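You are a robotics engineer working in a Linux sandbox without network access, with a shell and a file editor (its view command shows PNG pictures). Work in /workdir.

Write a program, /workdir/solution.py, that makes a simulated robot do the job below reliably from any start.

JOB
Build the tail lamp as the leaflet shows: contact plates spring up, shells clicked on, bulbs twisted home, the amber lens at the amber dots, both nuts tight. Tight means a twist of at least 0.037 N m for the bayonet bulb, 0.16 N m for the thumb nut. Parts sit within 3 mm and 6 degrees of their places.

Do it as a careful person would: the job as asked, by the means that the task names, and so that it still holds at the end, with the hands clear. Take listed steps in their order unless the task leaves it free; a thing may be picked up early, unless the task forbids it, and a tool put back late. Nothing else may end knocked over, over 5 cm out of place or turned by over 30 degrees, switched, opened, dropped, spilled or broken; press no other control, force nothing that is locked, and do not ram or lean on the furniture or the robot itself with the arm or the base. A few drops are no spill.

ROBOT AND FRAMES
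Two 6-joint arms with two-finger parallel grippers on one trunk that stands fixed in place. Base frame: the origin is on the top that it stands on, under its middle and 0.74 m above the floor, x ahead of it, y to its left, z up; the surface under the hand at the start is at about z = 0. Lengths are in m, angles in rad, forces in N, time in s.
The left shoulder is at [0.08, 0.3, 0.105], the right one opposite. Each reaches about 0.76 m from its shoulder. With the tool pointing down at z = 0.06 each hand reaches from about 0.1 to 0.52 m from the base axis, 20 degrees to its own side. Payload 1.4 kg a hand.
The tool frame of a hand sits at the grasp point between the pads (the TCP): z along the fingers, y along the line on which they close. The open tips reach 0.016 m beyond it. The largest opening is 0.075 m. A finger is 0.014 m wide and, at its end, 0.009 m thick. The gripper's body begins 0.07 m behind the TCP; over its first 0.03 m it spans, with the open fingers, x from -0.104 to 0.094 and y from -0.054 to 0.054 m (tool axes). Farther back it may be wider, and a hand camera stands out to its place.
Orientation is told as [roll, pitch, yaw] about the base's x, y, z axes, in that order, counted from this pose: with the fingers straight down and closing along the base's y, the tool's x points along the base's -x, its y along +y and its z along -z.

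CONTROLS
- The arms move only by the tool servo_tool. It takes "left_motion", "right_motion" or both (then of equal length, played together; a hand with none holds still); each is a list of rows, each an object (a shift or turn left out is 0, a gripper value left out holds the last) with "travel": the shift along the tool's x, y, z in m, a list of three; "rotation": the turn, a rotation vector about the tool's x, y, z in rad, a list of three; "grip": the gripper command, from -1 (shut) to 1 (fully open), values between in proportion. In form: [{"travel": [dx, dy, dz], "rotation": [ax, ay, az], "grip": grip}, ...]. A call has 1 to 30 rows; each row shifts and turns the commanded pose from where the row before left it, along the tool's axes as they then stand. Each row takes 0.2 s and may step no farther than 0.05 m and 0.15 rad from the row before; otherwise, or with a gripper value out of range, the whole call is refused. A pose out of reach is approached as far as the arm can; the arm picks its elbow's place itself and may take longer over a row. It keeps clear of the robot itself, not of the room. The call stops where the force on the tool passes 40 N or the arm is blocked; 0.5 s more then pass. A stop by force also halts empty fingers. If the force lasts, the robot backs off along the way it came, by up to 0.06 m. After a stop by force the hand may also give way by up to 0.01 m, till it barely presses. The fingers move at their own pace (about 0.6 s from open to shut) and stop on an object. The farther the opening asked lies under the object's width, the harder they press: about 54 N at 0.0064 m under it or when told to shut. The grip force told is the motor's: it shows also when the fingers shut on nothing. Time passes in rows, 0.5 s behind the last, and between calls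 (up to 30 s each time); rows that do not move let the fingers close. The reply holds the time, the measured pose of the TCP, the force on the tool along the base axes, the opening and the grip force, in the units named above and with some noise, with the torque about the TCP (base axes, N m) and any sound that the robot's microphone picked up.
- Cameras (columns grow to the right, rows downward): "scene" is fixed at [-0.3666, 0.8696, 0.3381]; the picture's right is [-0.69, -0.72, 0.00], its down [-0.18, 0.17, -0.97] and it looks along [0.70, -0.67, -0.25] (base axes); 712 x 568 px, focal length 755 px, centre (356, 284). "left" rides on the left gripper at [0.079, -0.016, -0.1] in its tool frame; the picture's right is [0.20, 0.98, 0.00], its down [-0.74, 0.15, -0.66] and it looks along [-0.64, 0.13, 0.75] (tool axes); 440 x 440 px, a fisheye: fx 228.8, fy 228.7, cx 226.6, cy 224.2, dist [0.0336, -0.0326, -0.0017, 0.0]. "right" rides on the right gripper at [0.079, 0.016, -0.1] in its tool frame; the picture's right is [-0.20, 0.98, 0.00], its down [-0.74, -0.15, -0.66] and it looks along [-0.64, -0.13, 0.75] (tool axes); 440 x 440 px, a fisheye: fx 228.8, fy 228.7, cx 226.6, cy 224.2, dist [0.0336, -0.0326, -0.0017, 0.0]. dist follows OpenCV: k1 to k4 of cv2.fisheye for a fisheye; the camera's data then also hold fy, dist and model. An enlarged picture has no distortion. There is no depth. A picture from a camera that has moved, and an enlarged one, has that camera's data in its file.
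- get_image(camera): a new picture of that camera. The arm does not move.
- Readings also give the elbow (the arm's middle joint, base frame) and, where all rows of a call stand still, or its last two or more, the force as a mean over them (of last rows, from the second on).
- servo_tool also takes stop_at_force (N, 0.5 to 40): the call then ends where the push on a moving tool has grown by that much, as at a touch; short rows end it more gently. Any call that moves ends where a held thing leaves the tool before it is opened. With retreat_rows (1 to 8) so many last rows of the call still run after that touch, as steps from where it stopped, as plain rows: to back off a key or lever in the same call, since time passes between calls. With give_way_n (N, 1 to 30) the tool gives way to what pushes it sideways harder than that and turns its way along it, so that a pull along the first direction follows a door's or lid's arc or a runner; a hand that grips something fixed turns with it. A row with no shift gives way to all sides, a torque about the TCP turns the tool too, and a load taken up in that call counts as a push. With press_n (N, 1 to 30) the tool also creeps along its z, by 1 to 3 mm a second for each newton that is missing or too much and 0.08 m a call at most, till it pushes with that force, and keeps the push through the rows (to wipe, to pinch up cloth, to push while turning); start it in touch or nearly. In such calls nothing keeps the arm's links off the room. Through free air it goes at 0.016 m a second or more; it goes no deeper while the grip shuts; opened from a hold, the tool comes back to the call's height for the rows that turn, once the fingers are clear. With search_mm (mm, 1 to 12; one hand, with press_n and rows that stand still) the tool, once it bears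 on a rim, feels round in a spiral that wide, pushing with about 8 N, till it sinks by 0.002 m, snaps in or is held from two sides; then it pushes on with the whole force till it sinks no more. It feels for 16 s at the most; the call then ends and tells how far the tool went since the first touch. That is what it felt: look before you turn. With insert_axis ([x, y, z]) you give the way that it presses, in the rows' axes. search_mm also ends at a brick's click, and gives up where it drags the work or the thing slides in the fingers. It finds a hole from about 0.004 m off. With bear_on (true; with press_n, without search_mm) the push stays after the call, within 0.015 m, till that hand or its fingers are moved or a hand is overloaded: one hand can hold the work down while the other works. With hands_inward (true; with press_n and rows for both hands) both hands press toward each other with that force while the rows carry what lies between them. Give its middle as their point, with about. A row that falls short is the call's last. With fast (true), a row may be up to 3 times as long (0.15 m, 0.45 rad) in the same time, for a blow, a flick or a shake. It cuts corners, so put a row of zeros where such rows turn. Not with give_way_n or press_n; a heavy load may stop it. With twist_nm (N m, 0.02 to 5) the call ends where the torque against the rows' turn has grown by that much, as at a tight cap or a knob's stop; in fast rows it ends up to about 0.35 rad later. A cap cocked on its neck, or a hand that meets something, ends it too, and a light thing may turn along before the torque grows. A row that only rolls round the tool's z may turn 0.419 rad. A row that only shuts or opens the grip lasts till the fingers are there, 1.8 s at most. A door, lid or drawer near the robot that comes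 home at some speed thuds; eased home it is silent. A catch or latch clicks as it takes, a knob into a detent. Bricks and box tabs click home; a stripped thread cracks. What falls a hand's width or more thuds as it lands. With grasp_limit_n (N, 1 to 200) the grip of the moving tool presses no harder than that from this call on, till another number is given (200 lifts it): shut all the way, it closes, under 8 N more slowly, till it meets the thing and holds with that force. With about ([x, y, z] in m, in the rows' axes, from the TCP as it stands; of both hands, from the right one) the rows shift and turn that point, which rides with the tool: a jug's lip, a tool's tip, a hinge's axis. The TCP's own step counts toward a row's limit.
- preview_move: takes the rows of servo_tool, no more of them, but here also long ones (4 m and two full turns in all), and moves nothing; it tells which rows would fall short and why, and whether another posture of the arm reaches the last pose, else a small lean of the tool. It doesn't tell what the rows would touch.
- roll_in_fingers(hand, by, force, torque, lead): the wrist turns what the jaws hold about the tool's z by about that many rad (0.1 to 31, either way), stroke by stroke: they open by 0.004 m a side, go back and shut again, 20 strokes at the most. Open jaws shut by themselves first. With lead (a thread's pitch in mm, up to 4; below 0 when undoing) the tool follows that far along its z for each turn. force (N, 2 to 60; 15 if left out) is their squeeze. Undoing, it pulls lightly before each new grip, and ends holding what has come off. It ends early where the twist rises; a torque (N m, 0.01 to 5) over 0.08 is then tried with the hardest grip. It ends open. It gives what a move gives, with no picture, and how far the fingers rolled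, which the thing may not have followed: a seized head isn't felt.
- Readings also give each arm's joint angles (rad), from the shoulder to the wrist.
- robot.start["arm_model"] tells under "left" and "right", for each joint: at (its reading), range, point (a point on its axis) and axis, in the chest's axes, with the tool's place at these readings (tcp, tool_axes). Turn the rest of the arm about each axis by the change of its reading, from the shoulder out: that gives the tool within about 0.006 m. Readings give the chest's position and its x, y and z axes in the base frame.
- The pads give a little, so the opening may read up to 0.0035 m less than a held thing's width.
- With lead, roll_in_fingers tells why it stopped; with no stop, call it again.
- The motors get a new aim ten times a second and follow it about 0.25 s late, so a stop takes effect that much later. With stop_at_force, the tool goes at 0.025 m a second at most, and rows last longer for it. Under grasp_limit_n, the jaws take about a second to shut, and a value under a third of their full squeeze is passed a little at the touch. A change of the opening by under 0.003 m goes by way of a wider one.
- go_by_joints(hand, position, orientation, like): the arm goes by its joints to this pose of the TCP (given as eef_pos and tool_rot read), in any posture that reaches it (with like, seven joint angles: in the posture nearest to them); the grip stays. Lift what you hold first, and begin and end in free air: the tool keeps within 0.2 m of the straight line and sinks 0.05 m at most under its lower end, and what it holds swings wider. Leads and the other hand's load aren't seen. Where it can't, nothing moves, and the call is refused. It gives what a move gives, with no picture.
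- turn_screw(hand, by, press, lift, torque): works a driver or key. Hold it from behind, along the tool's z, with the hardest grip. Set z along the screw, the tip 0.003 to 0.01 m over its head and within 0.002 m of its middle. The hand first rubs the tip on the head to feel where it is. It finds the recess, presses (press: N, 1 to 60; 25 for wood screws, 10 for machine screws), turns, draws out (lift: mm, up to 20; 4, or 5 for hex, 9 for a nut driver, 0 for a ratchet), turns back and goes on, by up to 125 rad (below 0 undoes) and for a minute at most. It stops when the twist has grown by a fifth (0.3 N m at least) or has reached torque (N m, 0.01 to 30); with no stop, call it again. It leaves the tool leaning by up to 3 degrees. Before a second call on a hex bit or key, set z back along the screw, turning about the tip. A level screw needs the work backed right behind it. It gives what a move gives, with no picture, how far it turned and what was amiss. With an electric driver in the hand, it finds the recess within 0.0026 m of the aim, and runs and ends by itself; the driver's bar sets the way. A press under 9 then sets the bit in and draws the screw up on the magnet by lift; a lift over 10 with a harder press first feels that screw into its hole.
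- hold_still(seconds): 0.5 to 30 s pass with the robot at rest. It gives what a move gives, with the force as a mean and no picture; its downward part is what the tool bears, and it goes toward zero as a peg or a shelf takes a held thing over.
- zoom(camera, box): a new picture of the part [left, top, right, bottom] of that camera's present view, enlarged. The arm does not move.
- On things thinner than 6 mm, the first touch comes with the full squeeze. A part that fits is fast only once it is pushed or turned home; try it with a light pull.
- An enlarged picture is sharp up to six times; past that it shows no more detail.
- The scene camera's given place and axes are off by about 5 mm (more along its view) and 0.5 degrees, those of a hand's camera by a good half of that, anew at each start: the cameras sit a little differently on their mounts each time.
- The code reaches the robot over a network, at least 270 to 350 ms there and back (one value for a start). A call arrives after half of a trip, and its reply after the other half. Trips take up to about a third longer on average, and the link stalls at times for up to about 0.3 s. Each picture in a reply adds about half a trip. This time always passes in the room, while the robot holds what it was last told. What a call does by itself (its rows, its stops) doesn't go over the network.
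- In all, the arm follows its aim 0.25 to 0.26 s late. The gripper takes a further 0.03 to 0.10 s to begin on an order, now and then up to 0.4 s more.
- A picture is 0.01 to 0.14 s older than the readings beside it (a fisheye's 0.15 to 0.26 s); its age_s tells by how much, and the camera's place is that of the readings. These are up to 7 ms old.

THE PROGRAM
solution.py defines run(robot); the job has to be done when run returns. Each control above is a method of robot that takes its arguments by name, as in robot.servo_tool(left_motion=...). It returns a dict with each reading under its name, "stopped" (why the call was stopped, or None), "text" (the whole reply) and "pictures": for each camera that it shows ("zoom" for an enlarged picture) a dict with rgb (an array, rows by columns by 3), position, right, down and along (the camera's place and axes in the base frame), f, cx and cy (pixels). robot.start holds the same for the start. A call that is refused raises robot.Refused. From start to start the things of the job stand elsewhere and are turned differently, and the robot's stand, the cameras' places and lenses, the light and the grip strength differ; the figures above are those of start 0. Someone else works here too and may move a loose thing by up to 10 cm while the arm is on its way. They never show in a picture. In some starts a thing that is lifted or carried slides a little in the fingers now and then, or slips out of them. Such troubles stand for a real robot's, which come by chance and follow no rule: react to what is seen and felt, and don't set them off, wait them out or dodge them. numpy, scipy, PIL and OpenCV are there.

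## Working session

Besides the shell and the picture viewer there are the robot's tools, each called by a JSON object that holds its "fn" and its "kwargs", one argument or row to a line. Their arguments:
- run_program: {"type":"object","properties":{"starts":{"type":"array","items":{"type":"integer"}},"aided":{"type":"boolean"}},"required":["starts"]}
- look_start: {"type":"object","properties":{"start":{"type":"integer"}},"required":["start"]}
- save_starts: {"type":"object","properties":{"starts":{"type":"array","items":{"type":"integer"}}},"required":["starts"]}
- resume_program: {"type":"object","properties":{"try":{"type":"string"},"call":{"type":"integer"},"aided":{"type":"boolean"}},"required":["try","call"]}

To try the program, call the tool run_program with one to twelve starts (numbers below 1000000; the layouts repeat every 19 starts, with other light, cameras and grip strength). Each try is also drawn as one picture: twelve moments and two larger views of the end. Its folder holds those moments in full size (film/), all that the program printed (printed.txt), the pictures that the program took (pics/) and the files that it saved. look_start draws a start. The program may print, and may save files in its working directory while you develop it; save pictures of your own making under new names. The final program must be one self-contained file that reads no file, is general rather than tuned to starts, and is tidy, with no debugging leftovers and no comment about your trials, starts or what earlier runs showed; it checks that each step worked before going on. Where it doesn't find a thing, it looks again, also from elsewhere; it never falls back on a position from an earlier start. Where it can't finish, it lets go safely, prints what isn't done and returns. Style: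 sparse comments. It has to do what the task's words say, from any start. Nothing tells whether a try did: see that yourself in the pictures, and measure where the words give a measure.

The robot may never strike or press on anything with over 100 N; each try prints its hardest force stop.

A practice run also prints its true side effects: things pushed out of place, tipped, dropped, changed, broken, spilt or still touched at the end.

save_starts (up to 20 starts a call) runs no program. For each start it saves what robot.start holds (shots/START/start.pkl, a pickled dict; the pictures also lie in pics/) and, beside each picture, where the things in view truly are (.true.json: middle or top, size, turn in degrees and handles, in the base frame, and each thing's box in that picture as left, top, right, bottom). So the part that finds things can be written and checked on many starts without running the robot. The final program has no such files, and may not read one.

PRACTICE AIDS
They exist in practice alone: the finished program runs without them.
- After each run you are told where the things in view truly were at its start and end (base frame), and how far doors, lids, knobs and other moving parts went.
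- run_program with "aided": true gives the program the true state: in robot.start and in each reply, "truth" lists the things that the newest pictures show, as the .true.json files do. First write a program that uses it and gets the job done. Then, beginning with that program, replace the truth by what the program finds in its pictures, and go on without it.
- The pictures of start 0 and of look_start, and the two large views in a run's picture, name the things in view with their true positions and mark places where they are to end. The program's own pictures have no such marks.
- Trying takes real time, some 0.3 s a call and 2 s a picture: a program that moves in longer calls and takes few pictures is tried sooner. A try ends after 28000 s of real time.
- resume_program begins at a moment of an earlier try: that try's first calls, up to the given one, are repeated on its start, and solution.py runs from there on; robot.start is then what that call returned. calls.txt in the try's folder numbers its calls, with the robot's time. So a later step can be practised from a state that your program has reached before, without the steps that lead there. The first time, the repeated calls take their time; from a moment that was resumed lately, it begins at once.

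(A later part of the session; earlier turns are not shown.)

```bash
cd /workdir && cat src/h_plan.py src/i_cell.py src/k_examine.py
```

```text
# ---------------------------------------------------------------- planning

class Room:
    """Distances to all that stands on the table, from a map of heights."""
    CELL, LEVEL, CORNER, SHAPE = 3 * MM, 5 * MM, np.array([-0.15, -0.96]), (640, 320)

    def __init__(self, heights):
        layers, blocked, above = [], None, np.float32(1)
        for level in np.arange(0, 0.15, self.LEVEL):
            free = np.uint8(heights <= level + MM)
            if blocked is None or (free != blocked).any():
                blocked, distance = free, cv2.distanceTransform(free, cv2.DIST_L2, 5) * self.CELL
            above = np.minimum(distance, above + self.LEVEL)
            layers.append(above)
        self.field = np.array(layers) - self.CELL / 2
        self.near = cv2.dilate(heights, np.ones((29, 29)))

    @classmethod
    def cells(cls, points):
        return (points[..., :2] - cls.CORNER) / cls.CELL

    @classmethod
    def index(cls, points):
        i = np.clip(np.nan_to_num(np.round(cls.cells(points))), 0, np.array(cls.SHAPE[::-1]) - 1).astype(int)
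        return i[..., 1], i[..., 0]

    @classmethod
    def under(cls, corners):
        mask = np.zeros(cls.SHAPE, np.uint8)
        return cv2.fillConvexPoly(mask, cv2.convexHull(np.int32(np.round(cls.cells(corners) * 8))), 1, shift=3) > 0

    @classmethod
    def add(cls, heights, corners):
        np.maximum(heights, corners[:, 2].max(), out=heights, where=cls.under(corners))

    def gaps(self, points):
        level = np.clip(np.nan_to_num(points[..., 2]) / self.LEVEL, 0, len(self.field) - 1).astype(int)
        return self.field[(level, *self.index(points))]

    def wrist_gaps(self, link, q):
        """How far the wrist's motors are above what stands near them."""
        _, _, points, axes = link.chain(q)
        motors = np.stack([points[..., 3, :], points[..., 4, :], points[..., 4, :] + 0.06 * axes[..., 4, :]], -2)
        return (motors[..., 2] - 0.045 - self.near[self.index(motors)]).min(-1)


def strain(arm, room, tools, opening, lift):
    """The costs of tool poses that are reached from lift above: infinite where out of reach or in something's way."""
    cost = np.full(tools.p.shape[:-1], np.inf)
    corners = hull(opening)
    tips = corners[:, 2] > 0
    floor = tools.R[..., 2, :] @ corners.T + tools.p[..., 2:] - 5 * MM * ~tips
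    left = (floor.min(-1) > 0) & (tools.z[..., 2] < -0.4)
    low, high = (arm.joints(tools.R[left], tools.p[left] + EZ * up) for up in (0, lift))
    margin = np.minimum(arm.link.margin(low), arm.link.margin(high))
    reached = margin > 2 * DEG
    left[left], q, margin = reached, low[reached], margin[reached]
    points = corners @ tools.R[left].transpose(0, 2, 1) + tools.p[left][:, None]
    gap = np.minimum(room.gaps(points) - 2 * MM * ~tips, np.where(tips, 1, floor[left] + 3 * MM)).min(1)
    cost[left] = (3 * np.exp(-margin / (4 * DEG)) + 4 * np.exp(-gap / (4 * MM)) + 0.05 * q[:, 5] ** 2
                  + np.where((gap > 1 * MM) & (room.wrist_gaps(arm.link, q) > 0), 0, np.inf))
    return cost


def opened(grasp, slack=10 * MM):
    return min(grasp.width + slack, OPENING)


def best_pick(arm, room, thing, grasp):
    """The cheapest way to take a thing with one of a grasp's spins: cost, tool pose in its frame, and opening."""
    spins = turns(grasp.spins if thing.upright else min(grasp.spins, 2)) @ grasp.pose
    tools = thing.pose @ spins
    doubts = sum(3 * np.exp(((tools.R * R).sum((1, 2)) - 3) / 0.15) for hand, R in thing.tried if hand == arm.hand)
    options = []
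    for slack, extra in ((22 * MM, 0), (11 * MM, 0.7)):
        costs = strain(arm, room, tools, opened(grasp, slack), 0.02) + extra + doubts
        options.append((costs.min(), spins[np.argmin(costs)], opened(grasp, slack)))
    return min(options, key=lambda option: option[0])


def longest_stroke(arm, room, seat, grasp):
    """For turning a part clockwise on its seat: the cost, the part's pose to begin at and the angle."""
    goals = seat @ turns(48)[::-1]
    tools = goals @ grasp.pose
    costs = strain(arm, room, tools, opened(grasp, 8 * MM), 0.02)
    order = np.argsort(np.nan_to_num(arm.joints(tools.R, tools.p)[:, 5], nan=9))
    runs = []
    for start in order[costs[order] < 5]:
        fine = np.roll(costs < 5, -start)
        runs.append((np.argmin(fine), start))
    count, start = max(runs, default=(0, 0))
    stroke = (count - 1) * 2 * np.pi / 48
    return (costs[start] / 3 + (2 / stroke) ** 2 if stroke > 0.5 else np.inf), goals[start], stroke


def best_end(arm, room, kind, seat, grasp):
    """The cheapest way to hold a part on its seat: the cost and the part's pose."""
    if kind.twist:
        return longest_stroke(arm, room, seat, grasp)[:2] if grasp is kind.grasps[0] else (np.inf, seat)
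    if not any(grasp is other for other in kind.grasps):
        return np.inf, seat
    goals = seat @ turns(2 if kind is FRAME else 24)
    costs = strain(arm, room, goals @ grasp.pose, opened(grasp), kind.fitting.entry - kind.fitting.rest + 6 * MM)
    return costs.min(), goals[np.argmin(costs)]


def ways_to_lie(thing):
    """Poses to let a thing go in, each with the number of the pose it comes to rest in and a cost."""
    ways = [(np.eye(3), 0, 0.0)]
    if not thing.upright:
        heading = unit(flat(thing.pose.R[:, 1 if abs(thing.pose.R[2, 1]) < 0.7 else 0]))
        ways.append((np.array([heading, np.cross(EZ, heading), EZ]) @ thing.pose.R, 1, 0.0))
        if thing.kind is CONTACT:
            ways += [(rot(axis * k * a * DEG), 0, (a / 45) ** 4) for axis in (EX, EY) for k in (-1, 1) for a in (20, 45, 54, 62)]
        elif thing.pose.z[2] < -0.7:
            ways.append((rot(EY * thing.kind.lying * DEG), 2, 0.0))
    Rs, ends, costs = zip(*ways)
    return stack([resting(thing.model, R) for R in Rs]), np.array(ends), np.array(costs)


# hold: the tool's pose in the part's frame; goal: the part's pose when it is let go, on its seat if final.
Move = namedtuple("Move", "cost arm grasp hold opening goal final")


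def plan(arms, room, thing, seat, spots):
    """The first move of the cheapest way to the seat; on the way the part may be put down at some of the spots."""
    kind = thing.kind
    options = [(arm, grasp) for arm in arms for grasp in kind.grasps + ([] if thing.upright else kind.side_grasps)]
    picks = [best_pick(arm, room, thing, grasp) for arm, grasp in options]
    ends = [best_end(arm, room, kind, seat, grasp) for arm, grasp in options]
    own = np.array([grasp.cost for _, grasp in options])
    to_take, to_end = np.array([pick[0] for pick in picks]) + own, np.array([end[0] for end in ends])

    def move(i, cost, goal, final):
        (arm, grasp), (_, hold, opening) = options[i], picks[i]
        return Move(to_take[i] + cost, arm, grasp, hold, opening, goal @ grasp.pose @ hold.inv, final)
    best = np.argmin(to_take + to_end)
    direct = move(best, *ends[best], True)
    if direct.cost < 5 or len(spots) == 0:
        return direct

    ways, lands, extra = ways_to_lie(thing)
    places = stack([Pose(p=spot) for spot in spots])[:, None] @ turns(18) @ ways[:, None, None]
    handling = np.array([strain(arm, room, places @ grasp.pose, opened(grasp), 0.02) for arm, grasp in options])
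    detour = 4 + 3 * (norm(spots - thing.middle) + norm(spots - seat.p) - norm(thing.middle - seat.p))
    to_go = to_end
    for _ in range(3):
        onward = (handling + (own + to_go)[:, None, None, None]).min(0)
        if kind.lying:
            level = np.abs(ways.z[:, 2]) > 0.9
            onward[level] = onward[level].min(-1, keepdims=True)
        total = (handling + onward[lands] + extra[:, None, None] + detour[:, None]).reshape(len(options), -1)
        to_go = np.minimum(to_end, total.min(1))
    best = np.argmin(to_take + total.min(1))
    goal = places[np.unravel_index(np.argmin(total[best]), places.p.shape[:-1])]
    return min(direct, move(best, total[best].min(), goal, False), key=lambda option: option.cost)
# ---------------------------------------------------------------- the robot and its table

GROUND = np.dstack([Room.CORNER + np.dstack(np.meshgrid(*map(np.arange, Room.SHAPE[::-1]))) * Room.CELL, np.zeros(Room.SHAPE)])


class Cell:
    def __init__(self, robot):
        start = robot.start
        links = {hand: Linkage(start["arm_model"][hand], np.array(start["chest position"])) for hand in HANDS}
        mounts = {hand: read_pose(start, hand).inv @ View(start["pictures"][hand]).told for hand in HANDS}
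        self.robot, self.belief, self.things, self.sounds = robot, Calibration(links, mounts), [], []
        self.arms = [Arm(self, hand, start) for hand in HANDS]
        self.fixtures, self.bare = np.zeros(Room.SHAPE, np.float32), np.zeros(Room.SHAPE, bool)
        self.robot_parts = [spokes(16) * 0.065 + EZ * 0.04, spokes(16) * 0.04 + EZ]
        for link in links.values():
            self.robot_parts += [link.base + spokes(16) * 0.055 + EZ * 0.16, link.base + block((-36, -100, 0), (36, 100, 22))]

    def call(self, name, **arguments):
        reply = getattr(self.robot, name)(**arguments)
        self.sounds += re.findall(r"\b(snap|pop|crack)\b", " ".join(re.findall(r"heard: (.*)", reply["text"])))
        for arm in self.arms:
            arm.update(reply)
        return reply

    def span(self):
        """The range of y that the arms keep to: their own places and the work round the jig."""
        return min(self.belief.lamp().p[1] - 0.62, -0.45), max(self.belief.lamp().p[1] + 0.65, 0.45)

    def room(self, without=None):
        heights, lamp = self.fixtures.copy(), self.belief.lamp()
        if without is not None:
            heights[Room.under(without.middle + spokes(12) * min(without.model.radius + 6 * MM, 0.04)) & (heights < 0.02)] = 0
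        low, high = self.span()
        heights[(GROUND[..., 1] < low) | (GROUND[..., 1] > high + 0.1)] = 1
        solids = [lamp(block((-52, -165, 0), (52, 165, 8))), lamp(block((-29, -140, 0), (29, 140, 15.5)))]
        solids += [lamp(block((-3, y - 3, 0), (3, y + 3, 37))) for y in STUDS]
        for thing in self.things:
            if thing is not without:
                solids += [thing.pose(solid) for solid in thing.model.solids()]
        for corners in solids + self.robot_parts:
            Room.add(heights, corners)
        return Room(heights)

    def seat(self, kind, y):
        return self.belief.lamp() @ Pose(p=[0, y * MM, kind.fitting.rest])

    def spots(self, room, thing):
        """Free places on the table where a part can be put down, spread out from it to the lamp and beyond."""
        if thing.kind is FRAME:
            return np.zeros((0, 3))
        free = np.minimum(cv2.distanceTransform(np.uint8(self.bare), cv2.DIST_L2, 5) * Room.CELL, room.field[0])
        reach = np.min([norm(GROUND - arm.link.base) for arm in self.arms], 0)
        worth = np.minimum(free - thing.model.radius, 0.045) * (reach > 0.19) * (reach < 0.5) * (GROUND[..., 0] > 0.12)
        worth -= 0.03 * np.minimum(norm(GROUND - thing.middle), norm(GROUND - self.belief.lamp().p)) * (worth > 0)
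        spots = []
        while worth.max() > 0.012 and len(spots) < (40 if thing.upright else 14):
            spots.append(GROUND.reshape(-1, 3)[worth.argmax()])
            worth[norm(GROUND - spots[-1]) < (0.04 if thing.upright else 0.08)] = 0
        return np.array(spots).reshape(-1, 3)

    def viewpoint(self, target, distance, used=()):
        """An arm and a pose with a clear view of a point, from another side than the camera places used."""
        room, choices = self.room(), []
        for arm in self.arms:
            out = unit(flat(target - arm.link.base))
            tools, costs = [], []
            for turn, lean, ahead in itertools.product(range(-105, 106, 35), range(-20, 61, 10), (0.0, 0.4)):
                R = rot(EZ * np.arctan2(out[1], out[0])) @ rot(-EY * lean * DEG) @ rot(EZ * turn * DEG) @ TOOL_DOWN
                tool = Pose(R, target - R @ unit([0.2 - ahead, 0, 1]) * distance)
                sight = target - tool(self.belief.mounts[arm.hand].p)
                repeat = sum(4 * np.exp(-(angle(sight, target - place) / 0.5) ** 2) for place in used)
                tools.append(tool)
                costs.append(((angle(sight, -EZ) - 0.55) / 0.3) ** 2 + (turn / 90) ** 2 + ahead + repeat
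                             + 100 * max(0.08 - tool.p[2], 0) + 3 * norm(flat(target - arm.link.base)) + 0.3 * arm.parked)
            costs = costs + strain(arm, room, stack(tools), OPENING, 0)
            choices.append((costs.min(), arm, tools[np.argmin(costs)]))
        cost, arm, tool = min(choices, key=lambda choice: choice[0])
        if np.isinf(cost):
            raise Failed("a place cannot be looked at")
        return arm, tool

    def park(self, arm):
        """Folds an arm up, swung as far from the other one as there is room."""
        side, (low, high) = np.sign(arm.link.base[1]), self.span()
        room = min(arm.link.base[1] - low if side < 0 else high - arm.link.base[1], 0.4)
        swing = np.arcsin(np.clip((room - 0.1) / 0.3, 0, 0.95))
        arm.travel(self.belief.tool(arm.hand, np.r_[side * swing, np.radians([-10, 99, 90, 0, 0])]), OPENING)
        arm.parked = True

    def engage(self, arm):
        """Makes way for an arm."""
        for other in self.arms:
            if other is not arm and not other.parked:
                self.park(other)
        arm.parked = False


# ---------------------------------------------------------------- recognising a part from close by

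def plate_guesses(view, dark, place):
    """The poses that put three of a contact plate's rivets on copper spots and explain its black disc best."""
    size = view.scale(place) * MM
    inside = cv2.morphologyEx(np.uint8(dark & (view.hidden == 0)), cv2.MORPH_OPEN, disc(1.5 * size))
    inside = cv2.erode(cv2.dilate(inside, disc(9 * size)), disc(11 * size))
    warmth = (view.smooth[..., 0] - view.smooth[..., 2]) * inside
    copper = cv2.GaussianBlur(warmth, (0, 0), 1.2 * size) - cv2.GaussianBlur(warmth, (0, 0), 2.6 * size)
    spots = np.argwhere((copper == cv2.dilate(copper, disc(6 * size))) & (copper > 0.5))[:, ::-1]
    spots = spots[norm(spots - view.pixels(place)) < 18 * size]
    spots = spots[np.argsort(-copper[spots[:, 1], spots[:, 0]])[:6]]
    if len(spots) < 3:
        return []
    frame = turn_onto(EZ, place - view.pose.p)
    rays = view.rays(spots) @ frame
    seen = np.array(list(itertools.combinations(rays[:, :2] / rays[:, 2:], 3)))
    triples = np.array(list(itertools.permutations(PLATE.rivets * MM + EZ, 3)))
    affine = np.linalg.solve(triples[:, None], seen).reshape(-1, 3, 2)
    _, stretch, axes = np.linalg.svd(affine[:, :2].transpose(0, 2, 1))
    distance = 1 / stretch[:, :1]
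    slant = axes[:, 1] * np.sqrt(1 - (stretch[:, 1:] * distance) ** 2 + 1e-9)
    xy = np.concatenate([np.dstack([affine[:, :2] * distance[..., None], k * slant]) for k in (-1, 1)])
    R = frame @ np.dstack([xy[:, 0], xy[:, 1], np.cross(xy[:, 0], xy[:, 1])])
    face = view.pose.p + np.tile(np.c_[affine[:, 2] * distance, distance], (2, 1)) @ frame.T
    up = R[..., 2] @ frame[:, 2] < 0
    poses = Pose(R, face - R[..., 2] * 4 * MM * up[:, None])

    def seen_at(image, points, origins):
        return sample(np.float32(image), view.pixels(points * MM @ R.transpose(0, 2, 1) + origins[:, None])).mean(1)
    score = (2 * seen_at(np.clip(copper / copper.max() * 2, -1, 1), PLATE.rivets, face) + seen_at(dark, spokes(24) * 12, face)
             - seen_at(dark, spokes(24) * 16, poses.p + R[..., 2] * 2 * MM) - (np.abs(face[:, 2] - 0.012) > 0.03))
    guesses = []
    for i in np.argsort(-score)[:80]:
        if len(guesses) < 14 and all(norm(poses[i].minus(other)[3:]) > 10 * DEG for other in guesses):
            guesses.append(poses[i])
    return guesses + [Pose(turn_onto(pose.z, EZ) @ pose.R, pose.p) for pose in guesses if pose.z[2] > 0.8][:3]


def round_guesses(view, kind, place):
    """The poses in which a turned part may stand or lie where a blob of its colour is seen."""
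    lying = [spin.R @ rot(EY * kind.lying * DEG) for spin in turns(24)]
    poses = [resting(kind.model, R) for R in [np.eye(3), rot(EX * np.pi)] + lying]
    coloured = EZ * 9 * MM if kind is LIGHT else kind.model.middle
    return [pose.shifted(flat(view.on_plane(view.pixels(place), pose(coloured)[2]) - pose(coloured))) for pose in poses]


def merit(fit):
    return fit.count * (1.5 - 0.5 / max(fit.share, 0.01)) * (1.25 if fit.pose.z[2] > 0.7 else 1)


def recognise(view, table, blob):
    """The kind and the fit that explain a close view of a blob best."""
    size = view.scale(blob.place) * MM
    if blob.shade == CONTACT.shade:
        guesses = plate_guesses(view, shades(view, table)["dark"], blob.place)
        for _ in range(2):
            fits = [(CONTACT, fit_edges([view], PLATE, pose, spread(8 * MM, 10 * DEG), 1.5 * size)) for pose in guesses]
            guesses = [fit.pose for _, fit in sorted(fits, key=lambda pair: -merit(pair[1]))[:6]]
    else:
        guesses = [(kind, pose) for kind in KINDS if kind.shade == blob.shade for pose in round_guesses(view, kind, blob.place)]
        scores = [slide_edges(view, kind.model, pose, 9 * size, 0.6 * size)[1] + (pose.z[2] > 0.9) for kind, pose in guesses]
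        fits = []
        for kind, pose in [guesses[i] for i in np.argsort(scores)[::-1][:6]]:
            sway = 1 * DEG + 6 * DEG * EZ * (abs(pose.z[2]) < 0.9)
            fits.append((kind, locate(view, kind.model, pose, spread([0.01, 0.01, 0.004], sway), 0.01, 0.012)))
    return max(fits, key=lambda pair: merit(pair[1]), default=(None, Fit(None, 0.0, 0, None)))


def sight_thing(arm, thing, across, least=0.45):
    """Looks closely at a thing that lies where it is believed, give or take across, and corrects its pose."""
    view = arm.unblocked(arm.zoom(thing.points, across + 4 * MM), thing)
    doubt = arm.belief.doubt(arm.belief.slopes(arm.hand, view.q, lambda x: thing.pose))
    tilt = (0.5 if thing.pose.z[2] > 0.999 else 3) * DEG
    spin = (0.5 if isinstance(thing.model, Round) and thing.upright else 6) * DEG
    doubt += np.diag([across, across, 1.5 * MM, tilt, tilt, spin]) ** 2
    fit = locate(view, thing.model, thing.pose, np.linalg.inv(doubt), across, 2 * np.sqrt(doubt[2, 2]))
    if fit.share > least:
        thing.pose = fit.pose
    return fit.share > least


def sight_held(arm, across, least=0.4):
    """Measures how the held thing sits in the fingers."""
    thing = arm.held
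    thing.pose = arm.tool @ arm.grasp
    view = arm.unblocked(arm.zoom(thing.points, across + 4 * MM), thing)
    tool = arm.belief.tool(arm.hand, view.q)
    axes = np.kron(np.eye(2), tool.R)
    prior = axes @ spread([across / 2, 0.7 * MM, across / 2], [1.5 * DEG, 4 * DEG, 1.5 * DEG]) @ axes.T
    fit = locate(view, thing.model, tool @ arm.grasp, prior, across, across)
    if fit.share > least:
        arm.grasp, thing.pose = tool.inv @ fit.pose, fit.pose
    return fit.share > least


def unclaimed_blobs(cell, arm, view, thing):
    """Blobs of a thing's colour near where it was that are no other thing's, the nearest first."""
    def claimed(blob):
        gap = min(norm(flat(blob.place - thing.middle)), 0.03)
        return any(norm(flat(blob.place - other.middle)) < gap for other in cell.things
                   if other.kind.shade == blob.shade and other is not thing)
    found = [blob for blob in blobs(view, shades(view, arm.table)) if blob.shade == thing.kind.shade
             and norm(blob.place - thing.middle) < 0.14 and plausible(cell, blob.shade, blob.place) and not claimed(blob)]
    return sorted(found, key=lambda blob: norm(blob.place - thing.middle))


def examine(cell, thing):
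    """Looks at a thing, from several sides if need be, till its kind and pose are sure; forgets it if they are not."""
    used, thing.sure = [], False
    for _ in range(3 if thing.votes > 0.4 else 1):
        arm, tool = cell.viewpoint(thing.middle, 0.08, used)
        cell.engage(arm)
        arm.travel(tool, OPENING)
        used.append(arm.belief.camera(arm.hand, arm.q).p)
        if thing.kind is FRAME:
            thing.sure = sight_thing(arm, thing, 0.03, 0.55)
        else:
            for blob in unclaimed_blobs(cell, arm, arm.unblocked(arm.look(), thing), thing)[:2]:
                view = arm.zoom(blob.place[None], np.hypot(thing.model.radius, thing.model.height / 2) + 0.012)
                kind, fit = recognise(arm.unblocked(view, thing), arm.table, blob)
                if fit.share > 0.5:
                    thing.kind, thing.pose, thing.sure = kind, fit.pose, True
                    break
        if thing.sure:
            if angle(thing.pose.z, EZ) < 6 * DEG:
                thing.pose.R = turn_onto(thing.pose.z, EZ) @ thing.pose.R
            thing.votes = 1.0
            return
    cell.things.remove(thing)
```

```bash
cd /workdir && cat src/l_handle.py src/m_fit.py src/n_job.py; cat dev/rec.py; cat mk.sh lg.sh; cat dev/x25.py
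```

```text
# ---------------------------------------------------------------- handling parts

def above(arm, tool, height):
    """The pose over a tool pose at which the hand and its load are at a height."""
    return arm.belief.tool(arm.hand, arm.raised(tool, height, arm.body()))


def take(cell, thing, move):
    arm, name = move.arm, thing.kind.name
    cell.engage(arm)
    thing.tried.append((arm.hand, (thing.pose @ move.hold).R))
    arm.travel(above(arm, thing.pose @ move.hold, thing.points[:, 2].max() + 0.015), move.opening)
    if not sight_thing(arm, thing, 15 * MM):
        raise Failed(f"the {name} is not where it was")
    tool = thing.pose @ move.hold
    up = unit(EZ - tool.R[:, 1] * tool.R[2, 1])
    arm.line(tool.shifted(up * (10 * MM + max(thing.points[:, 2].max() - tool(EZ * 0.016)[2] - 0.015, 0))), shake=SHAKE)
    if not sight_thing(arm, thing, 5 * MM):
        raise Failed(f"the {name} is not where it was")
    tool = thing.pose @ move.hold
    arm.line(tool.shifted(up * 2 * MM), 6 * MM, shake=SHAKE[2:])
    arm.settle(tool, 1.2 * MM, 2)
    arm.grip(0, grasp_limit_n=thing.kind.squeeze)
    if abs(arm.opening + 1.5 * MM - move.grasp.width) > 4 * MM:
        raise Failed(f"the fingers missed the {name}")
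    arm.held, arm.grasp = thing, move.hold.inv
    arm.line(arm.tool.shifted(EZ * 0.02), 8 * MM)
    if not sight_held(arm, 5 * MM):
        raise Failed(f"the {name} is not in the hand")
    thing.tried = []


def let_go(arm):
    """Opens the hand a little and lifts it clear of what it held."""
    thing = arm.held
    thing.pose, arm.held = arm.tool @ arm.grasp, None
    arm.grip(min(arm.opening + 14 * MM, OPENING))
    arm.line(above(arm, arm.tool, thing.points[:, 2].max() + 0.012), 0.01)


def put_down(arm, goal):
    thing = arm.held
    arm.travel(goal.shifted(EZ * 0.02) @ arm.grasp.inv)
    sight_held(arm, 4 * MM)
    arm.line(goal.shifted(EZ * 4 * MM) @ arm.grasp.inv, 6 * MM, shake=SHAKE[2:])
    arm.press(3)
    arm.relax()
    let_go(arm)
    thing.sure = False


# ---------------------------------------------------------------- fitting a part into the lamp

class Fitter:
    """Sets the part in a hand into its place at y along the lamp."""

    def __init__(self, arm, y, goal):
        self.arm, self.cell, self.y, self.thing, self.kind = arm, arm.cell, y, arm.held, arm.held.kind
        self.fitting, self.spin = self.kind.fitting, Pose(arm.belief.lamp().R.T @ goal.R)

    def tool(self, height, turn=0.0):
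        """The tool's pose with the part's foot at a height over its place, turned clockwise."""
        place = self.arm.belief.lamp() @ Pose(p=[0, self.y * MM, height])
        return place @ self.spin @ Pose(rot(-EZ * turn)) @ self.arm.grasp.inv

    @property
    def height(self):
        return self.arm.tool(self.arm.grasp.p)[2]

    def look(self):
        self.arm.sight_lamp()
        if not sight_held(self.arm, 4 * MM) and not sight_held(self.arm, 12 * MM) and self.kind is not CONTACT:
            raise Failed(f"the {self.kind.name} has shifted in the hand")

    def approach(self):
        """Over the place; the bezel hides the jig, so that is first looked at from beside it."""
        arm, entry = self.arm, self.fitting.entry
        arm.travel(above(arm, self.tool(entry).shifted(-EX * 0.09 * (self.kind is FRAME)), entry + 0.012))
        self.look()
        arm.line(above(arm, self.tool(entry + 4 * MM), 0), shake=SHAKE)
        if self.fitting.rim < entry:
            self.lower(self.fitting.rim + 4 * MM)

    def lower(self, height):
        self.arm.line(self.tool(height), 3 * MM, shake=(0.8, 0.6, 0.3))

    def enter(self, **options):
        """From just above the rim down till it bears; tells whether it went in."""
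        self.look()
        self.arm.settle(self.tool(self.fitting.rim + 3 * MM), 0.6 * MM)
        self.lower(self.fitting.bears + 1 * MM)
        self.arm.press(self.fitting.push, **options)
        return self.height < self.fitting.inside

    def insert(self):
        self.approach()
        for options in ({}, {}, dict(search_mm=3), dict(search_mm=5)):
            self.cell.sounds.clear()
            if self.enter(**options) or "snap" in self.cell.sounds:
                return
            self.arm.relax()
            self.lower(self.fitting.rim + 4 * MM)
        raise Failed(f"the {self.kind.name} does not go into its place")

    def click(self):
        """Presses till the last sound heard is the shell's snap."""
        for force in (10, 18, 26):
            if self.cell.sounds[-1:] == ["snap"]:
                return
            self.arm.press(force)
        if self.cell.sounds[-1:] != ["snap"]:
            raise Failed("the socket shell does not click")

    def stroke(self, height, start, end):
        """Turns the hand, sinking with the thread, and tells the torque against it."""
        pitch = self.kind.twist.pitch / (2 * np.pi)
        angles = np.linspace(start, end, int(abs(end - start) / 0.13) + 2)
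        self.arm.sweep([self.tool(max(height - pitch * a, self.fitting.rest), a) for a in angles])
        return self.arm.torque[2]

    def tighten(self):
        """Turns the part home; the squeeze is such that the fingers slip well above the torque needed."""
        arm, twist = self.arm, self.kind.twist
        reach = longest_stroke(arm, self.cell.room(self.thing), self.cell.seat(self.kind, self.y), self.kind.grasps[0])[2]
        marks = np.linspace(0, reach, int(reach / np.clip(twist.turn / 24, 15 * DEG, 50 * DEG)) + 2)
        height, torques = self.height, []
        arm.relax()
        for _ in range(int(twist.turn / reach) + 1):
            for start, end in zip(marks, marks[1:]):
                torques.append(self.stroke(height, start, end))
                if len(torques) > 4 and min(torques[-3:]) > np.median(torques[:-3]) + twist.torque:
                    return
            height -= twist.pitch * reach / (2 * np.pi)
            arm.grip(arm.opening + 9 * MM)
            self.stroke(height, reach, 0)
            arm.settle(self.tool(max(height, self.fitting.rest)), 1 * MM, 2)
            arm.grip(0, grasp_limit_n=twist.squeeze)
        raise Failed(f"the {self.kind.name} does not get tight")

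    def run(self):
        arm, thing = self.arm, self.thing
        self.insert()
        if self.kind is SOCKET:
            self.click()
        if self.kind.twist:
            self.tighten()
        else:
            arm.relax()
        let_go(arm)
        thing.seat, thing.pose = self.y, self.cell.seat(self.kind, self.y) @ self.spin
        arm.sight_lamp()
        sight_thing(arm, thing, 5 * MM)
        thing.pose = self.cell.seat(self.kind, self.y) @ self.spin


# ---------------------------------------------------------------- the job

STEPS = ((CONTACT, SOCKETS), (SOCKET, SOCKETS), (LIGHT, SOCKETS), (AMBER, SOCKETS[:1]), (RED, SOCKETS[1:2]),
         (WHITE, SOCKETS[2:]), (FRAME, (0,)), (THUMB, STUDS))


def empty_places(cell, kind, places):
    return [y for y in places if not any(thing.kind is kind and thing.seat == y for thing in cell.things)]


def advance(cell, kind, empty):
    """Takes one step toward filling a place: a look, a move across the table or the fitting itself."""
    alike = sorted((thing for thing in cell.things if thing.seat is None and thing.kind.shade == kind.shade
                    and (thing.kind is kind or not thing.sure)), key=lambda thing: (thing.kind is not kind, -thing.votes))
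    if not alike:
        return survey(cell)
    loose = [thing for thing in alike[:len(empty)] if thing.kind is alike[0].kind and thing.votes > 0.5 * alike[0].votes]
    y = max(empty, key=lambda y: norm(cell.seat(kind, y).p - np.mean([thing.middle for thing in loose], 0)))
    seat = cell.seat(kind, y)
    thing = min(loose, key=lambda thing: norm(thing.middle - seat.p) - 0.1 * thing.sure)
    if not thing.sure:
        return examine(cell, thing)
    room = cell.room(thing)
    move = plan(cell.arms, room, thing, seat, cell.spots(room, thing))
    if np.isinf(move.cost):
        thing.sure = False
        raise Failed(f"the {kind.name} cannot be reached")
    try:
        take(cell, thing, move)
        if move.final:
            Fitter(move.arm, y, move.goal).run()
        else:
            put_down(move.arm, move.goal)
    except Failed:
        recover(cell, move.arm, thing)
        raise


def recover(cell, arm, thing):
    """Leaves the hand empty and the thing to be looked at anew."""
    thing.sure = False
    if arm.held:
        thing.pose = arm.tool @ arm.grasp
        if arm.opening > 3 * MM or thing.kind is CONTACT:
            room = cell.room(thing)
            spots = cell.spots(room, thing)
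            goals = stack([Pose(p=spot) for spot in spots])[:, None] @ turns(12) @ resting(thing.model, thing.pose.R)
            costs = strain(arm, room, goals @ arm.grasp.inv, arm.opening + 14 * MM, 0.02) + 5 * norm(goals.p - thing.pose.p)
            put_down(arm, goals[np.unravel_index(np.argmin(costs), costs.shape)])
        thing.pose, arm.held = Pose(p=flat(thing.pose.p)), None
    arm.grip(max(arm.opening, 0.03))


def fill(cell, kind, places):
    trouble = None
    for _ in range(15 * len(places)):
        if not empty_places(cell, kind, places):
            return
        try:
            advance(cell, kind, empty_places(cell, kind, places))
        except Failed as error:
            trouble = error
    if empty_places(cell, kind, places):
        raise trouble or Failed(f"no {kind.name} is to be found")


def run(robot):
    cell = Cell(robot)
    try:
        for arm in cell.arms:
            arm.sight_fingers(arm.view(robot.start["pictures"][arm.hand]))
        survey(cell, first=True)
        for kind, places in STEPS:
            fill(cell, kind, places)
    except Failed as error:
        print("Stopped:", error)
    for arm in cell.arms:
        if not arm.parked:
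            cell.park(arm)
    missing = [f"{len(empty)} x {kind.name}" for kind, places in STEPS for empty in [empty_places(cell, kind, places)] if empty]
    print("Not done: " + ", ".join(missing) if missing else "The tail lamp is built.")
# ---- development recorder
import pickle, time, os
from PIL import Image
np.set_printoptions(linewidth=200,suppress=True,precision=1)
LOG=open('log.txt','w');N=[0];SC=np.array([MM]*3+[DEG]*3)
def P(*a): print(N[0],*a,file=LOG,flush=True)
_call=Cell.call
def _c(self,name,**k):
    r=_call(self,name,**k);N[0]+=1
    if name not in('get_image','zoom'):
        h=k.get('hand') or ('left' if 'left_motion' in k else 'right');a=self.arms[HANDS.index(h)]
        extra=[l for l in r['text'].split('\n') if l and not l.startswith(('left_','right_','t:','chest','left joint','right joint'))]
        opt={x:y for x,y in k.items() if not x.endswith('motion') and x!='hand'}
        if name!='preview_move': P(' ',name[:5],h[0],len(k.get(h+'_motion',[])),'t%.0f'%r['t'],a.tool.p*1000,'F',np.round(a.force).astype(int),'w%.1f'%(a.opening*1000),opt or '',r['stopped'] or '',extra or '')
    elif 'heard' in r['text']: P('  pic',[l for l in r['text'].split('\n') if 'heard' in l])
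    return r
Cell.call=_c
def _draw(v,model,pose,text):
    k=440/v.size.max();im=cv2.resize((255*(v.rgb/255)**.7*(1-.3*v.hidden[...,None])).astype('uint8'),None,fx=k,fy=k)
    for u in in_picture(v,model,pose)[1]: cv2.circle(im,tuple(np.round(((u+.5)*k-.5)*16).astype(int).tolist()),8,(255,0,255),-1,cv2.LINE_AA,4)
    cv2.putText(im,text,(3,14),0,.45,(255,255,0),1,cv2.LINE_AA);return im
_locate=locate
def locate(view,model,pose,prior,across,deep=0.,turn=0.):
    f=_locate(view,model,pose,prior,across,deep,turn);name={id(SHELL):'shell',id(LENS):'lens',id(BULB):'bulb',id(NUT):'nut'}.get(id(model),type(model).__name__)
    P('   fit',name,'%.2f'%f.share,f.count,f.pose.p*1000,'d',f.pose.minus(pose)/SC)
    os.makedirs('fit',exist_ok=True);Image.fromarray(_draw(view,model,f.pose,'%d %s %.2f'%(N[0],name,f.share))).save('fit/%03d_%s.jpg'%(N[0],name),quality=88)
    pickle.dump((view.pose.R,view.pose.p,f.pose.R,f.pose.p,pose.R,pose.p,np.packbits(view.hidden),prior,across,deep),open('fit/%03d_%s.pkl'%(N[0],name),'wb'))
    return f
NAMED={'bulb contact plate':CONTACT,'socket shell':SOCKET,'bayonet bulb':LIGHT,'amber lens':AMBER,'red lens':RED,'white lens':WHITE,'bezel':FRAME,'thumb nut':THUMB}
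def checkpoint(cell,name):
    b=cell.belief;T=lambda p:p and (p.R,p.p)
    d=dict(n=N[0],x=b.x,P=b.P,start=cell.start0,things=[(t.kind.name,T(t.pose),t.seat,t.sure,t.votes,t.tried) for t in cell.things],fix=cell.fixtures,bare=cell.bare,
           arms=[(T(a.aim),T(a.read),a.q,a.opening,a.held and cell.things.index(a.held),T(a.grasp),a.table,a.parked) for a in cell.arms])
    pickle.dump(d,open('ck_%s.pkl'%name,'wb'));P('== checkpoint',name)
def restore(robot,path):
    d=pickle.load(open('/workdir/runs/'+path,'rb'))
    class R: start=d['start']
    cell=Cell(R);cell.robot=robot;cell.start0=d['start'];cell.belief.x,cell.belief.P=d['x'],d['P'];N[0]=d['n'];cell.fixtures,cell.bare=d['fix'],d['bare'];K={k.name:k for k in KINDS}
    for n,p,*s in d['things']: t=Thing(K[n],Pose(*p));t.seat,t.sure,t.votes,t.tried=s;cell.things.append(t)
    for a,(aim,read,q,o,h,g,a.table,a.parked) in zip(cell.arms,d['arms']):
        a.aim,a.read,a.q,a.opening=Pose(*aim),Pose(*read),q,o;a.held=None if h is None else cell.things[h];a.grasp=g and Pose(*g)
    return cell
def wrap(owner,name,before=None,after=None):
    d=owner if isinstance(owner,dict) else None;f=d[name] if d else getattr(owner,name)
    def g(*a,**k):
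        if before: before(*a,**k)
        try: r=f(*a,**k)
        except Failed as e:
            if not hasattr(e,'told'): e.told=1;P('FAILED in',name,e)
            raise
        if after: after(r,*a,**k)
        return r
    if d: d[name]=g
    else: setattr(owner,name,g)
TRUE={}
def _truth(r,cell,*a,**k):
    tr=r.get('truth') or []
    if isinstance(tr,dict): tr=tr['things']
    if a[0] in('get_image','zoom'):
        TRUE['all']=tr
        for t in tr:
            if 'back' in t['name']: TRUE['back']=np.array(t['centre'])*[1,1,0]
wrap(Cell,'call',after=_truth)
def T(f,tag,new=False):
    arm=f.arm
    if new and TRUE.get('all'): arm.cell.call('get_image',camera=arm.hand)
    s=TRUE.get('back',arm.cell.belief.lamp().p)+[0,f.y*MM,0];pose=arm.tool@arm.grasp;est=arm.belief.lamp().inv(pose.p)-[0,f.y*MM,0]
    tr=[(*np.round((np.array(t['centre'])-s)*1000).astype(int).tolist()[:2],round(t['foot_top_z'][0]*1000),t['yaw'],t['tilt']) for t in TRUE.get('all',[]) if norm((np.array(t['centre'])-s)[:2])<.025 and NAMED.get(t['name']) is f.kind]
    P('>>',tag,f.kind.name.replace(' ','_'),f.y,arm.hand[0],'est',est*1000,'tilt %.0f'%(angle(pose.z,EZ)/DEG),'toolx',arm.tool.R[:2,0],'true',*(tr[0] if tr else ''))
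def _stroke(r,f,h,a,b):
    arm=f.arm;t=arm.tool;P('>> stroke %.0f..%.0f'%(a/DEG,b/DEG),'Tz %.2f'%r,'t6 %.2f'%(r+np.cross(t.R[:,0]*.044,arm.force)[2]),'lag %.1f'%(arm.aim.minus(arm.read)[5]/DEG))
    if b>a and (f.kind is LIGHT or r>.13 or a==0): T(f,'turned',True)
G=globals()
wrap(Cell,'__init__',after=lambda r,c,robot:setattr(c,'start0',{k:v for k,v in robot.start.items() if k!='truth'}))
wrap(Fitter,'look',after=lambda r,f:T(f,'look'));wrap(Fitter,'enter',after=lambda r,f,**k:T(f,'entered' if r else 'STUCK',True));wrap(Fitter,'stroke',after=_stroke)
wrap(Fitter,'run',after=lambda r,f:(T(f,'LEFT'),checkpoint(f.cell,'%s%d'%(f.kind.name.split()[-1],f.y))))
wrap(G,'take',lambda c,t,m:P('## take',t.kind.name,t.middle*1000,'tilt %.0f'%(angle(t.pose.z,EZ)/DEG),m.arm.hand,'cost %.1f lean %.0f'%(m.cost,angle(m.hold.z,-EZ)/DEG),'final' if m.final else ('to',m.goal.p*1000,int(angle(m.goal.z,EZ)/DEG))))
wrap(G,'examine',lambda c,t:P('## examine',t.kind.name,t.middle*1000,'%.2f'%t.votes));wrap(G,'recognise',after=lambda r,*a:P('   recognised',r[0] and r[0].name,'%.2f'%r[1].share,r[0] and (r[1].pose.p*1000,int(angle(r[1].pose.z,EZ)/DEG))))
wrap(G,'survey',lambda *a,**k:P('## survey'),lambda r,c,**k:(P([(t.kind.name.split()[-1],round(float(t.votes),2),*np.int32(t.middle/MM)[:2].tolist()) for t in c.things]),checkpoint(c,'survey')))
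for _n in('advance','recover','put_down'): wrap(G,_n)
#!/bin/sh
cd /workdir; cat src/[a-z]_*.py dev/rec.py "$@" > solution.py; python3 -m py_compile solution.py
#!/bin/sh
# lg.sh RUN FROM TO
awk -v a=${2:-0} -v b=${3:-99999} '$1>=a && $1<=b' runs/$1/log.txt | sed -e "s/, 'insert_axis.*]}/}/" -e "s/np.float[0-9]*//g; s/array//g; s/[(),']//g" -e 's/  */ /g' -e 's/\.0 / /g; s/\[ /[/g; s/servo //; s/\. / /g; s/\[stops so far.*//' | cut -c1-${W:-170}

F0=np.radians([.1,.25,.25,.55,.52,.62])
def run(robot):
    cell=Cell(robot);rng=np.random.default_rng(int(robot.start['pictures']['left']['rgb'].sum()));data=[];bias=np.zeros((2,6))
    def both(goals,n,k,tag,rest=2):
        m={};info=[]
        for i,(arm,goal) in enumerate(zip(cell.arms,goals)):
            path=np.array([arm.q]+[arm.link.joints(p.R,p.p) for p in between(arm.read,goal,n)])
            way=np.tanh((path[np.minimum(np.arange(n)+2,n)]-path[np.maximum(np.arange(n)-1,0)])/(.08*DEG))
            qs=path[1:]+bias[i]+k*F0*way
            aims=[arm.link.pose(q) for q in list(qs)+[qs[-1]]*rest];rows=[]
            for a,b in zip([arm.aim]+aims,aims):
                s=a.inv@b;rows.append({"travel":s.p.tolist(),"rotation":unrot(s.R).tolist()})
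            m[arm.hand+'_motion']=rows;arm.aim=aims[-1];info.append((path,qs[-1],way[-1],bias[i].copy(),goal.p))
        r=cell.call('servo_tool',**m)
        for i,arm in enumerate(cell.arms):
            bias[i]+=.3*(info[i][1]-arm.q-F0*info[i][2]-bias[i])*np.abs(info[i][2])
        data.append((tag,k,n,info,[(a.q,a.read.p,a.force,a.torque) for a in cell.arms]))
    for r,roll in((.29,0),(.21,50),(.35,-50)):
        g=[]
        for arm in cell.arms:
            s=np.sign(arm.link.base[1]);out=rot(-EZ*s*.35)@EX
            g.append(Pose(rot(EZ*s*(roll*DEG-.35))@TOOL_DOWN,arm.link.base+out*r+EZ*.1))
        both(g,22,1,'go')
        for k in (1,0,1,1.4,.7,1):
            both([p.shifted(rng.normal(0,.004,3)+EZ*.015) for p in g],3,k,'away')
            both(g,3,k,'hover');both(g,1,k,'again')
            both([p.shifted(-EZ*.012) for p in g],4,k,'down')
        if roll==0:
            for k in (0,1,1.4):
                both([Pose(rot(EZ*1.5)@p.R,p.p) for p in g],14 if k==0 else 26,k,'back')
                for a in (.75,0,-.75,-1.5): both([Pose(rot(EZ*a)@p.R,p.p) for p in g],7,k,'turn')
            both(g,14,1,'go')
    pickle.dump((data,cell.start0),open('fr.pkl','wb'))
```

```bash
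cd /workdir && cat src/j_survey.py; ls runs | tail -30; ls start0 start0/pics
```

```text
# ---------------------------------------------------------------- surveying the table

TINT = np.array([[1 / 3, 1 / 3, 1 / 3], [-1, 0, 1], [-0.5, 1, -0.5]])
COARSE = GROUND[::2, ::2]

# The least and greatest width (mm) of a blob of each shade, and the height of its middle.
BLOBS = dict(amber=(35, 80, 30), red=(35, 80, 30), white=(35, 80, 30), slate=(22, 52, 20), brass=(7, 32, 9), dark=(13, 36, 5))
Blob = namedtuple("Blob", "shade place width")

# Swing and posture (degrees) of the left arm from which its camera looks down on the table.
NEAR, MID, FAR = (-10, 99, 96, 0, 0), (-8, 82, 96, 15, 100), (12, 68, 96, -14, -105)
INNER = [(0, *MID), (-30, *MID), (-60, *MID), (-45, *FAR), (-15, *FAR), (-55, *NEAR), (-5, *NEAR)]
OUTER = [(15, *FAR), (45, *FAR), (75, *FAR), (85, *MID), (55, *MID), (25, *MID), (45, *NEAR)]


def disc(size):
    return cv2.getStructuringElement(cv2.MORPH_ELLIPSE, (int(size) | 1,) * 2)


def table_colour(views):
    ground = COARSE[::2, ::2].reshape(-1, 3)
    ground = ground[(np.abs(ground[:, 0] - 0.3) < 0.2) & (np.abs(ground[:, 1]) < 0.45)]
    colours = []
    for view in views:
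        u = view.pixels(ground)
        colours.append(sample(view.log, u[view.shows(u) & (norm(ground - view.pose.p) < 0.45)]))
    return np.median(np.vstack(colours) @ TINT.T, 0)


def shades(view, table):
    """Masks of the colours that tell things apart, by lightness, blueness and greenness beyond the table's."""
    tints = np.float32(view.log @ TINT.T - table)
    light, blue, green = cv2.split(tints)
    _, soft_blue, soft_green = cv2.split(cv2.GaussianBlur(tints, (0, 0), 1.2))
    amber = (blue < -1.1) & (green > 0)
    return dict(amber=amber, red=green < -0.3, brass=(green > 0.09) & (blue < -0.22) & ~amber,
                white=(soft_blue > 0.12) & (soft_blue < 0.29) & (light > -0.25),
                slate=(blue > 0.27) & (blue < 0.6) & (green < 0) & (light > -1),
                dark=(light < -0.75) & (blue > -0.35), jig=blue > 0.6,
                grey=(soft_blue > 0.07) & (soft_blue < 0.3) & (light > -0.9) & (light < 0.1),
                wood=(soft_blue < -0.2) & (np.abs(soft_green) < 0.09),
                table=(soft_blue > -0.15) & (soft_blue < 0.09) & (np.abs(soft_green) < 0.05) & (light > -0.75))


def blobs(view, masks):
    found = []
    for shade, (least, most, z) in BLOBS.items():
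        mask = cv2.morphologyEx(np.uint8(masks[shade] & (view.hidden == 0)), cv2.MORPH_CLOSE, disc(5 if shade == "dark" else 3))
        _, _, boxes, centres = cv2.connectedComponentsWithStats(cv2.morphologyEx(mask, cv2.MORPH_OPEN, disc(3)))
        for (x, y, w, h, area), centre in zip(boxes[1:], centres[1:]):
            place = view.on_plane(centre, z * MM)
            size = 1 / view.scale(place) / MM
            width = 2 * np.sqrt(area / np.pi) * size
            if least < width < most and max(w, h) * size < 1.4 * most and norm(place - view.pose.p) < 0.5:
                found.append(Blob(shade, place, width))
    return found


def from_above(view, images, z):
    """Images of a view laid on the coarse ground grid at a height; zero where the view does not show it."""
    u = view.pixels(COARSE + EZ * z)
    shown = view.shows(u) & (norm(COARSE - view.pose.p) < 0.55)
    return np.array([sample(np.float32(image), u) * shown for image in images])


def best_rectangle(evidence, half):
    """Where a rectangle holds most evidence and its surroundings least: a score and its pose."""
    along = steps(np.hypot(*half) + 0.015, 2 * Room.CELL)
    grid, tries = np.dstack(np.meshgrid(along, along)), []
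    for yaw in np.arange(-90, 90, 4) * DEG:
        outside = (np.abs(grid @ rot(EZ * yaw)[:2, :2]) - half).max(-1)
        kernel = np.float32(np.where(outside < 0, 1, -1.0 * (outside < 0.015)))
        score = cv2.filter2D(np.float32(evidence), -1, kernel, borderType=cv2.BORDER_CONSTANT) / (outside < 0).sum()
        tries.append((score.max(), Pose(rot(EZ * yaw), COARSE.reshape(-1, 3)[score.argmax()])))
    return max(tries, key=lambda t: t[0])


def visit(cell, arm, stations):
    """Pictures from those stations that lie within the span of the work."""
    side, views = np.sign(arm.link.base[1]), []
    low, high = cell.span()
    for station in stations:
        q = np.radians(station) * [side, 1, 1, 1, side, side]
        _, tip, points, axes = arm.link.chain(q)
        ends = np.array([tip, points[4] + 0.06 * axes[4]])[:, 1]
        if station in INNER or (ends.min() - 0.06 > low and ends.max() < high):
            if not views and arm.tool.p[2] < 0.11:
                arm.travel(cell.belief.tool(arm.hand, q), OPENING)
            else:
                arm.follow(np.linspace(arm.q, q, 30), OPENING)
            views.append((arm, arm.look()))
    return views


def find_lamp(cell, views):
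    """Finds the blue jig, calibrates both arms on it and tells its ends apart by the amber dots."""
    belief = cell.belief
    maps = []
    for arm, view in views:
        masks = shades(view, arm.table)
        maps.append(from_above(arm.unblocked(view), [np.where(masks["jig"], 1, np.where(masks["dark"], 0.3, -1))], 8 * MM)[0])
    bluest = np.argsort([-(evidence > 0.5).sum() for evidence in maps])[:4]
    _, pose, first = max(((*best_rectangle(maps[i], (0.052, 0.165)), views[i][1]) for i in bluest), key=lambda t: t[0])
    belief.x[:3] = *pose.p[:2], unrot(pose.R)[2]

    def worth(arm, view):
        return len(in_picture(arm.unblocked(view), LAMP, belief.lamp())[0]) / norm(view.pose.p - belief.lamp().p)
    sighted = []
    for arm, view in sorted(views, key=lambda pair: -worth(*pair) - 1e4 * (pair[1] is first)):
        belief.forget(arm.hand, np.ones(6))
        if worth(arm, view) > 300 and arm.sight_lamp(view, 50):
            sighted.append((arm, view))
    for hand in HANDS:
        belief.forget(hand, np.ones(6))
    if len(sighted) < 2:
        raise Failed("the lamp's back is not to be seen")
    dots = np.array([[(x, k * 108, 16) for x in (-18, 18)] for k in (1, -1)]) * MM
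    warmth = []
    for arm, view in sighted:
        view = arm.unblocked(view)
        u = view.pixels(belief.lamp()(dots))
        warmth.append(np.where(view.shows(u), sample(view.log, u) @ TINT[1], np.nan))
    belief.x[2] += np.pi * np.argmin(np.nanmedian(np.array(warmth).transpose(1, 0, 2).reshape(2, -1), 1))


def map_ground(cell, bare, wood):
    """Boards are low; anything wide is taken to be as high as a carton and to rise behind, as the leaflet does."""
    bare, wood = (cv2.resize(np.uint8(mask), Room.SHAPE[::-1], interpolation=cv2.INTER_NEAREST) for mask in (bare, wood))
    _, labels, boxes, _ = cv2.connectedComponentsWithStats(cv2.morphologyEx(bare, cv2.MORPH_OPEN, disc(5)), connectivity=4)
    cell.bare = labels == 1 + np.argmax(boxes[1:, 4])
    taken = ~cell.bare & ~Room.under(cell.belief.lamp()(block((-60, -175, 0), (60, 175, 0)))) & (GROUND[..., 0] > 0.13)
    wide = cv2.morphologyEx(np.uint8(taken), cv2.MORPH_OPEN, disc(0.095 / Room.CELL))
    for _ in range(7):
        wide = cv2.dilate(wide, np.ones((3, 3))) & taken
    cell.fixtures = np.float32(np.where(wide, 0.135 + Room.CELL * np.cumsum(wide, 1), 0.01 * wood))


def likely_kind(shade, width):
    return THUMB if shade == "brass" and width > 19.5 else next(kind for kind in KINDS if kind.shade == shade)


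def plausible(cell, shade, place):
    """Whether a blob may be a loose part rather than a bit of the robot, the lamp or the surroundings."""
    x, y, _ = np.abs(cell.belief.lamp().inv(place))
    low, high = cell.span()
    on_lamp = x < 0.036 and y < 0.146 and (shade == "dark" or min(abs(y - 0.108), y, abs(y - 0.066)) < 0.012 and x < 0.024)
    on_robot = any(Room.under(corners)[Room.index(place)] for corners in cell.robot_parts)
    return not (on_lamp or on_robot) and place[0] > 0.02 and low < place[1] < high and cell.fixtures[Room.index(place)] < 0.1


def note_blobs(cell, found, seen):
    """Adds a thing for each cluster of blobs that no bigger thing accounts for."""
    clusters = []
    for blob in found:
        near = [c for c in clusters if c[0].shade == blob.shade and norm(np.median([b.place for b in c], 0) - blob.place) < 0.024]
        (near[0] if near else clusters.append([]) or clusters[-1]).append(blob)
    for cluster in sorted(clusters, key=lambda c: (list(BLOBS).index(c[0].shade), -len(c))):
        shade, place = cluster[0].shade, flat(np.median([blob.place for blob in cluster], 0))
        row, column = Room.index(place)
        votes = len(cluster) / (seen[row // 2, column // 2] + 1)
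        covered = any(np.min(norm(flat(thing.points - place))) < 0.012 or norm(flat(thing.middle - place)) < 0.03
                      if thing.kind is not FRAME else (np.abs(thing.pose.inv(place))[:2] < (0.045, 0.15)).all()
                      for thing in cell.things)
        if votes > 0.2 and not covered and plausible(cell, shade, place):
            cell.things.append(Thing(likely_kind(shade, np.median([blob.width for blob in cluster])), Pose(p=place), votes))


def note_bezel(cell, views, evidence):
    low, high = cell.span()
    evidence = evidence * (cell.fixtures[::2, ::2] < 0.05) * (COARSE[..., 0] > 0.1) * (COARSE[..., 1] > low) * (COARSE[..., 1] < high)
    for _ in range(3):
        _, pose = best_rectangle(evidence, (0.029, 0.138))
        evidence[Room.under(pose(block((-40, -150, 0), (40, 150, 0))))[::2, ::2]] = 0
        pose = pose.shifted(EZ * 0.014)
        shown = sorted(views, key=lambda view: -len(in_picture(view, BEZEL, pose)[0]) / norm(view.pose.p - pose.p))
        for view in shown[:3]:
            fit = locate(view, BEZEL, pose, spread([0.02, 0.02, 0.008], [2 * DEG, 2 * DEG, 6 * DEG]), 0.035, 0.01, 6 * DEG)
            if fit.share > 0.55 and fit.count > 100:
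                cell.things.append(Thing(FRAME, fit.pose, 1.0))
                return


def survey(cell, first=False):
    """Looks over the whole table with both hands, maps it and notes every loose thing anew."""
    views = []
    for stations in (INNER, OUTER):
        for arm in cell.arms:
            if not first:
                cell.engage(arm)
            views += visit(cell, arm, stations)
        if first and stations is INNER:
            for arm in cell.arms:
                arm.table = table_colour([arm.unblocked(view) for owner, view in views if owner is arm])
            find_lamp(cell, views)
    cell.things = [thing for thing in cell.things if thing.seat is not None]
    sums, found, clear = 0, [], []
    for arm, view in views:
        masks = shades(view, arm.table)
        clear.append(arm.unblocked(view))
        found += blobs(clear[-1], masks)
        sums += np.vstack([from_above(clear[-1], [masks["table"], masks["wood"], masks["grey"] | True], 0),
                           from_above(clear[-1], [masks["grey"] - 0.5 * masks["table"]], 0.017)])
    table, wood, seen, grey = sums
    if first:
        map_ground(cell, table > 0.35 * seen, wood > 0.5 * seen)
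    if not any(thing.kind is FRAME for thing in cell.things):
        note_bezel(cell, clear, grey / np.maximum(seen, 2))
    note_blobs(cell, found, seen)


019_start28
020_start0
020_start1
020_start10
020_start13
020_start16
020_start17
020_start18
020_start2
020_start4
020_start5
020_start8
020_start9
021_start0
021_start12
021_start2
021_start6
022_start2
023_start12
023_start3
023_start6
023_start7
024_start0
024_start2
024_start5
024_start8
024_start9
025_start0
025_start8
025_start9
start0:
pics

start0/pics:
000_left.json
000_left.png
000_right.json
000_right.png
000_scene.json
000_scene.png
```

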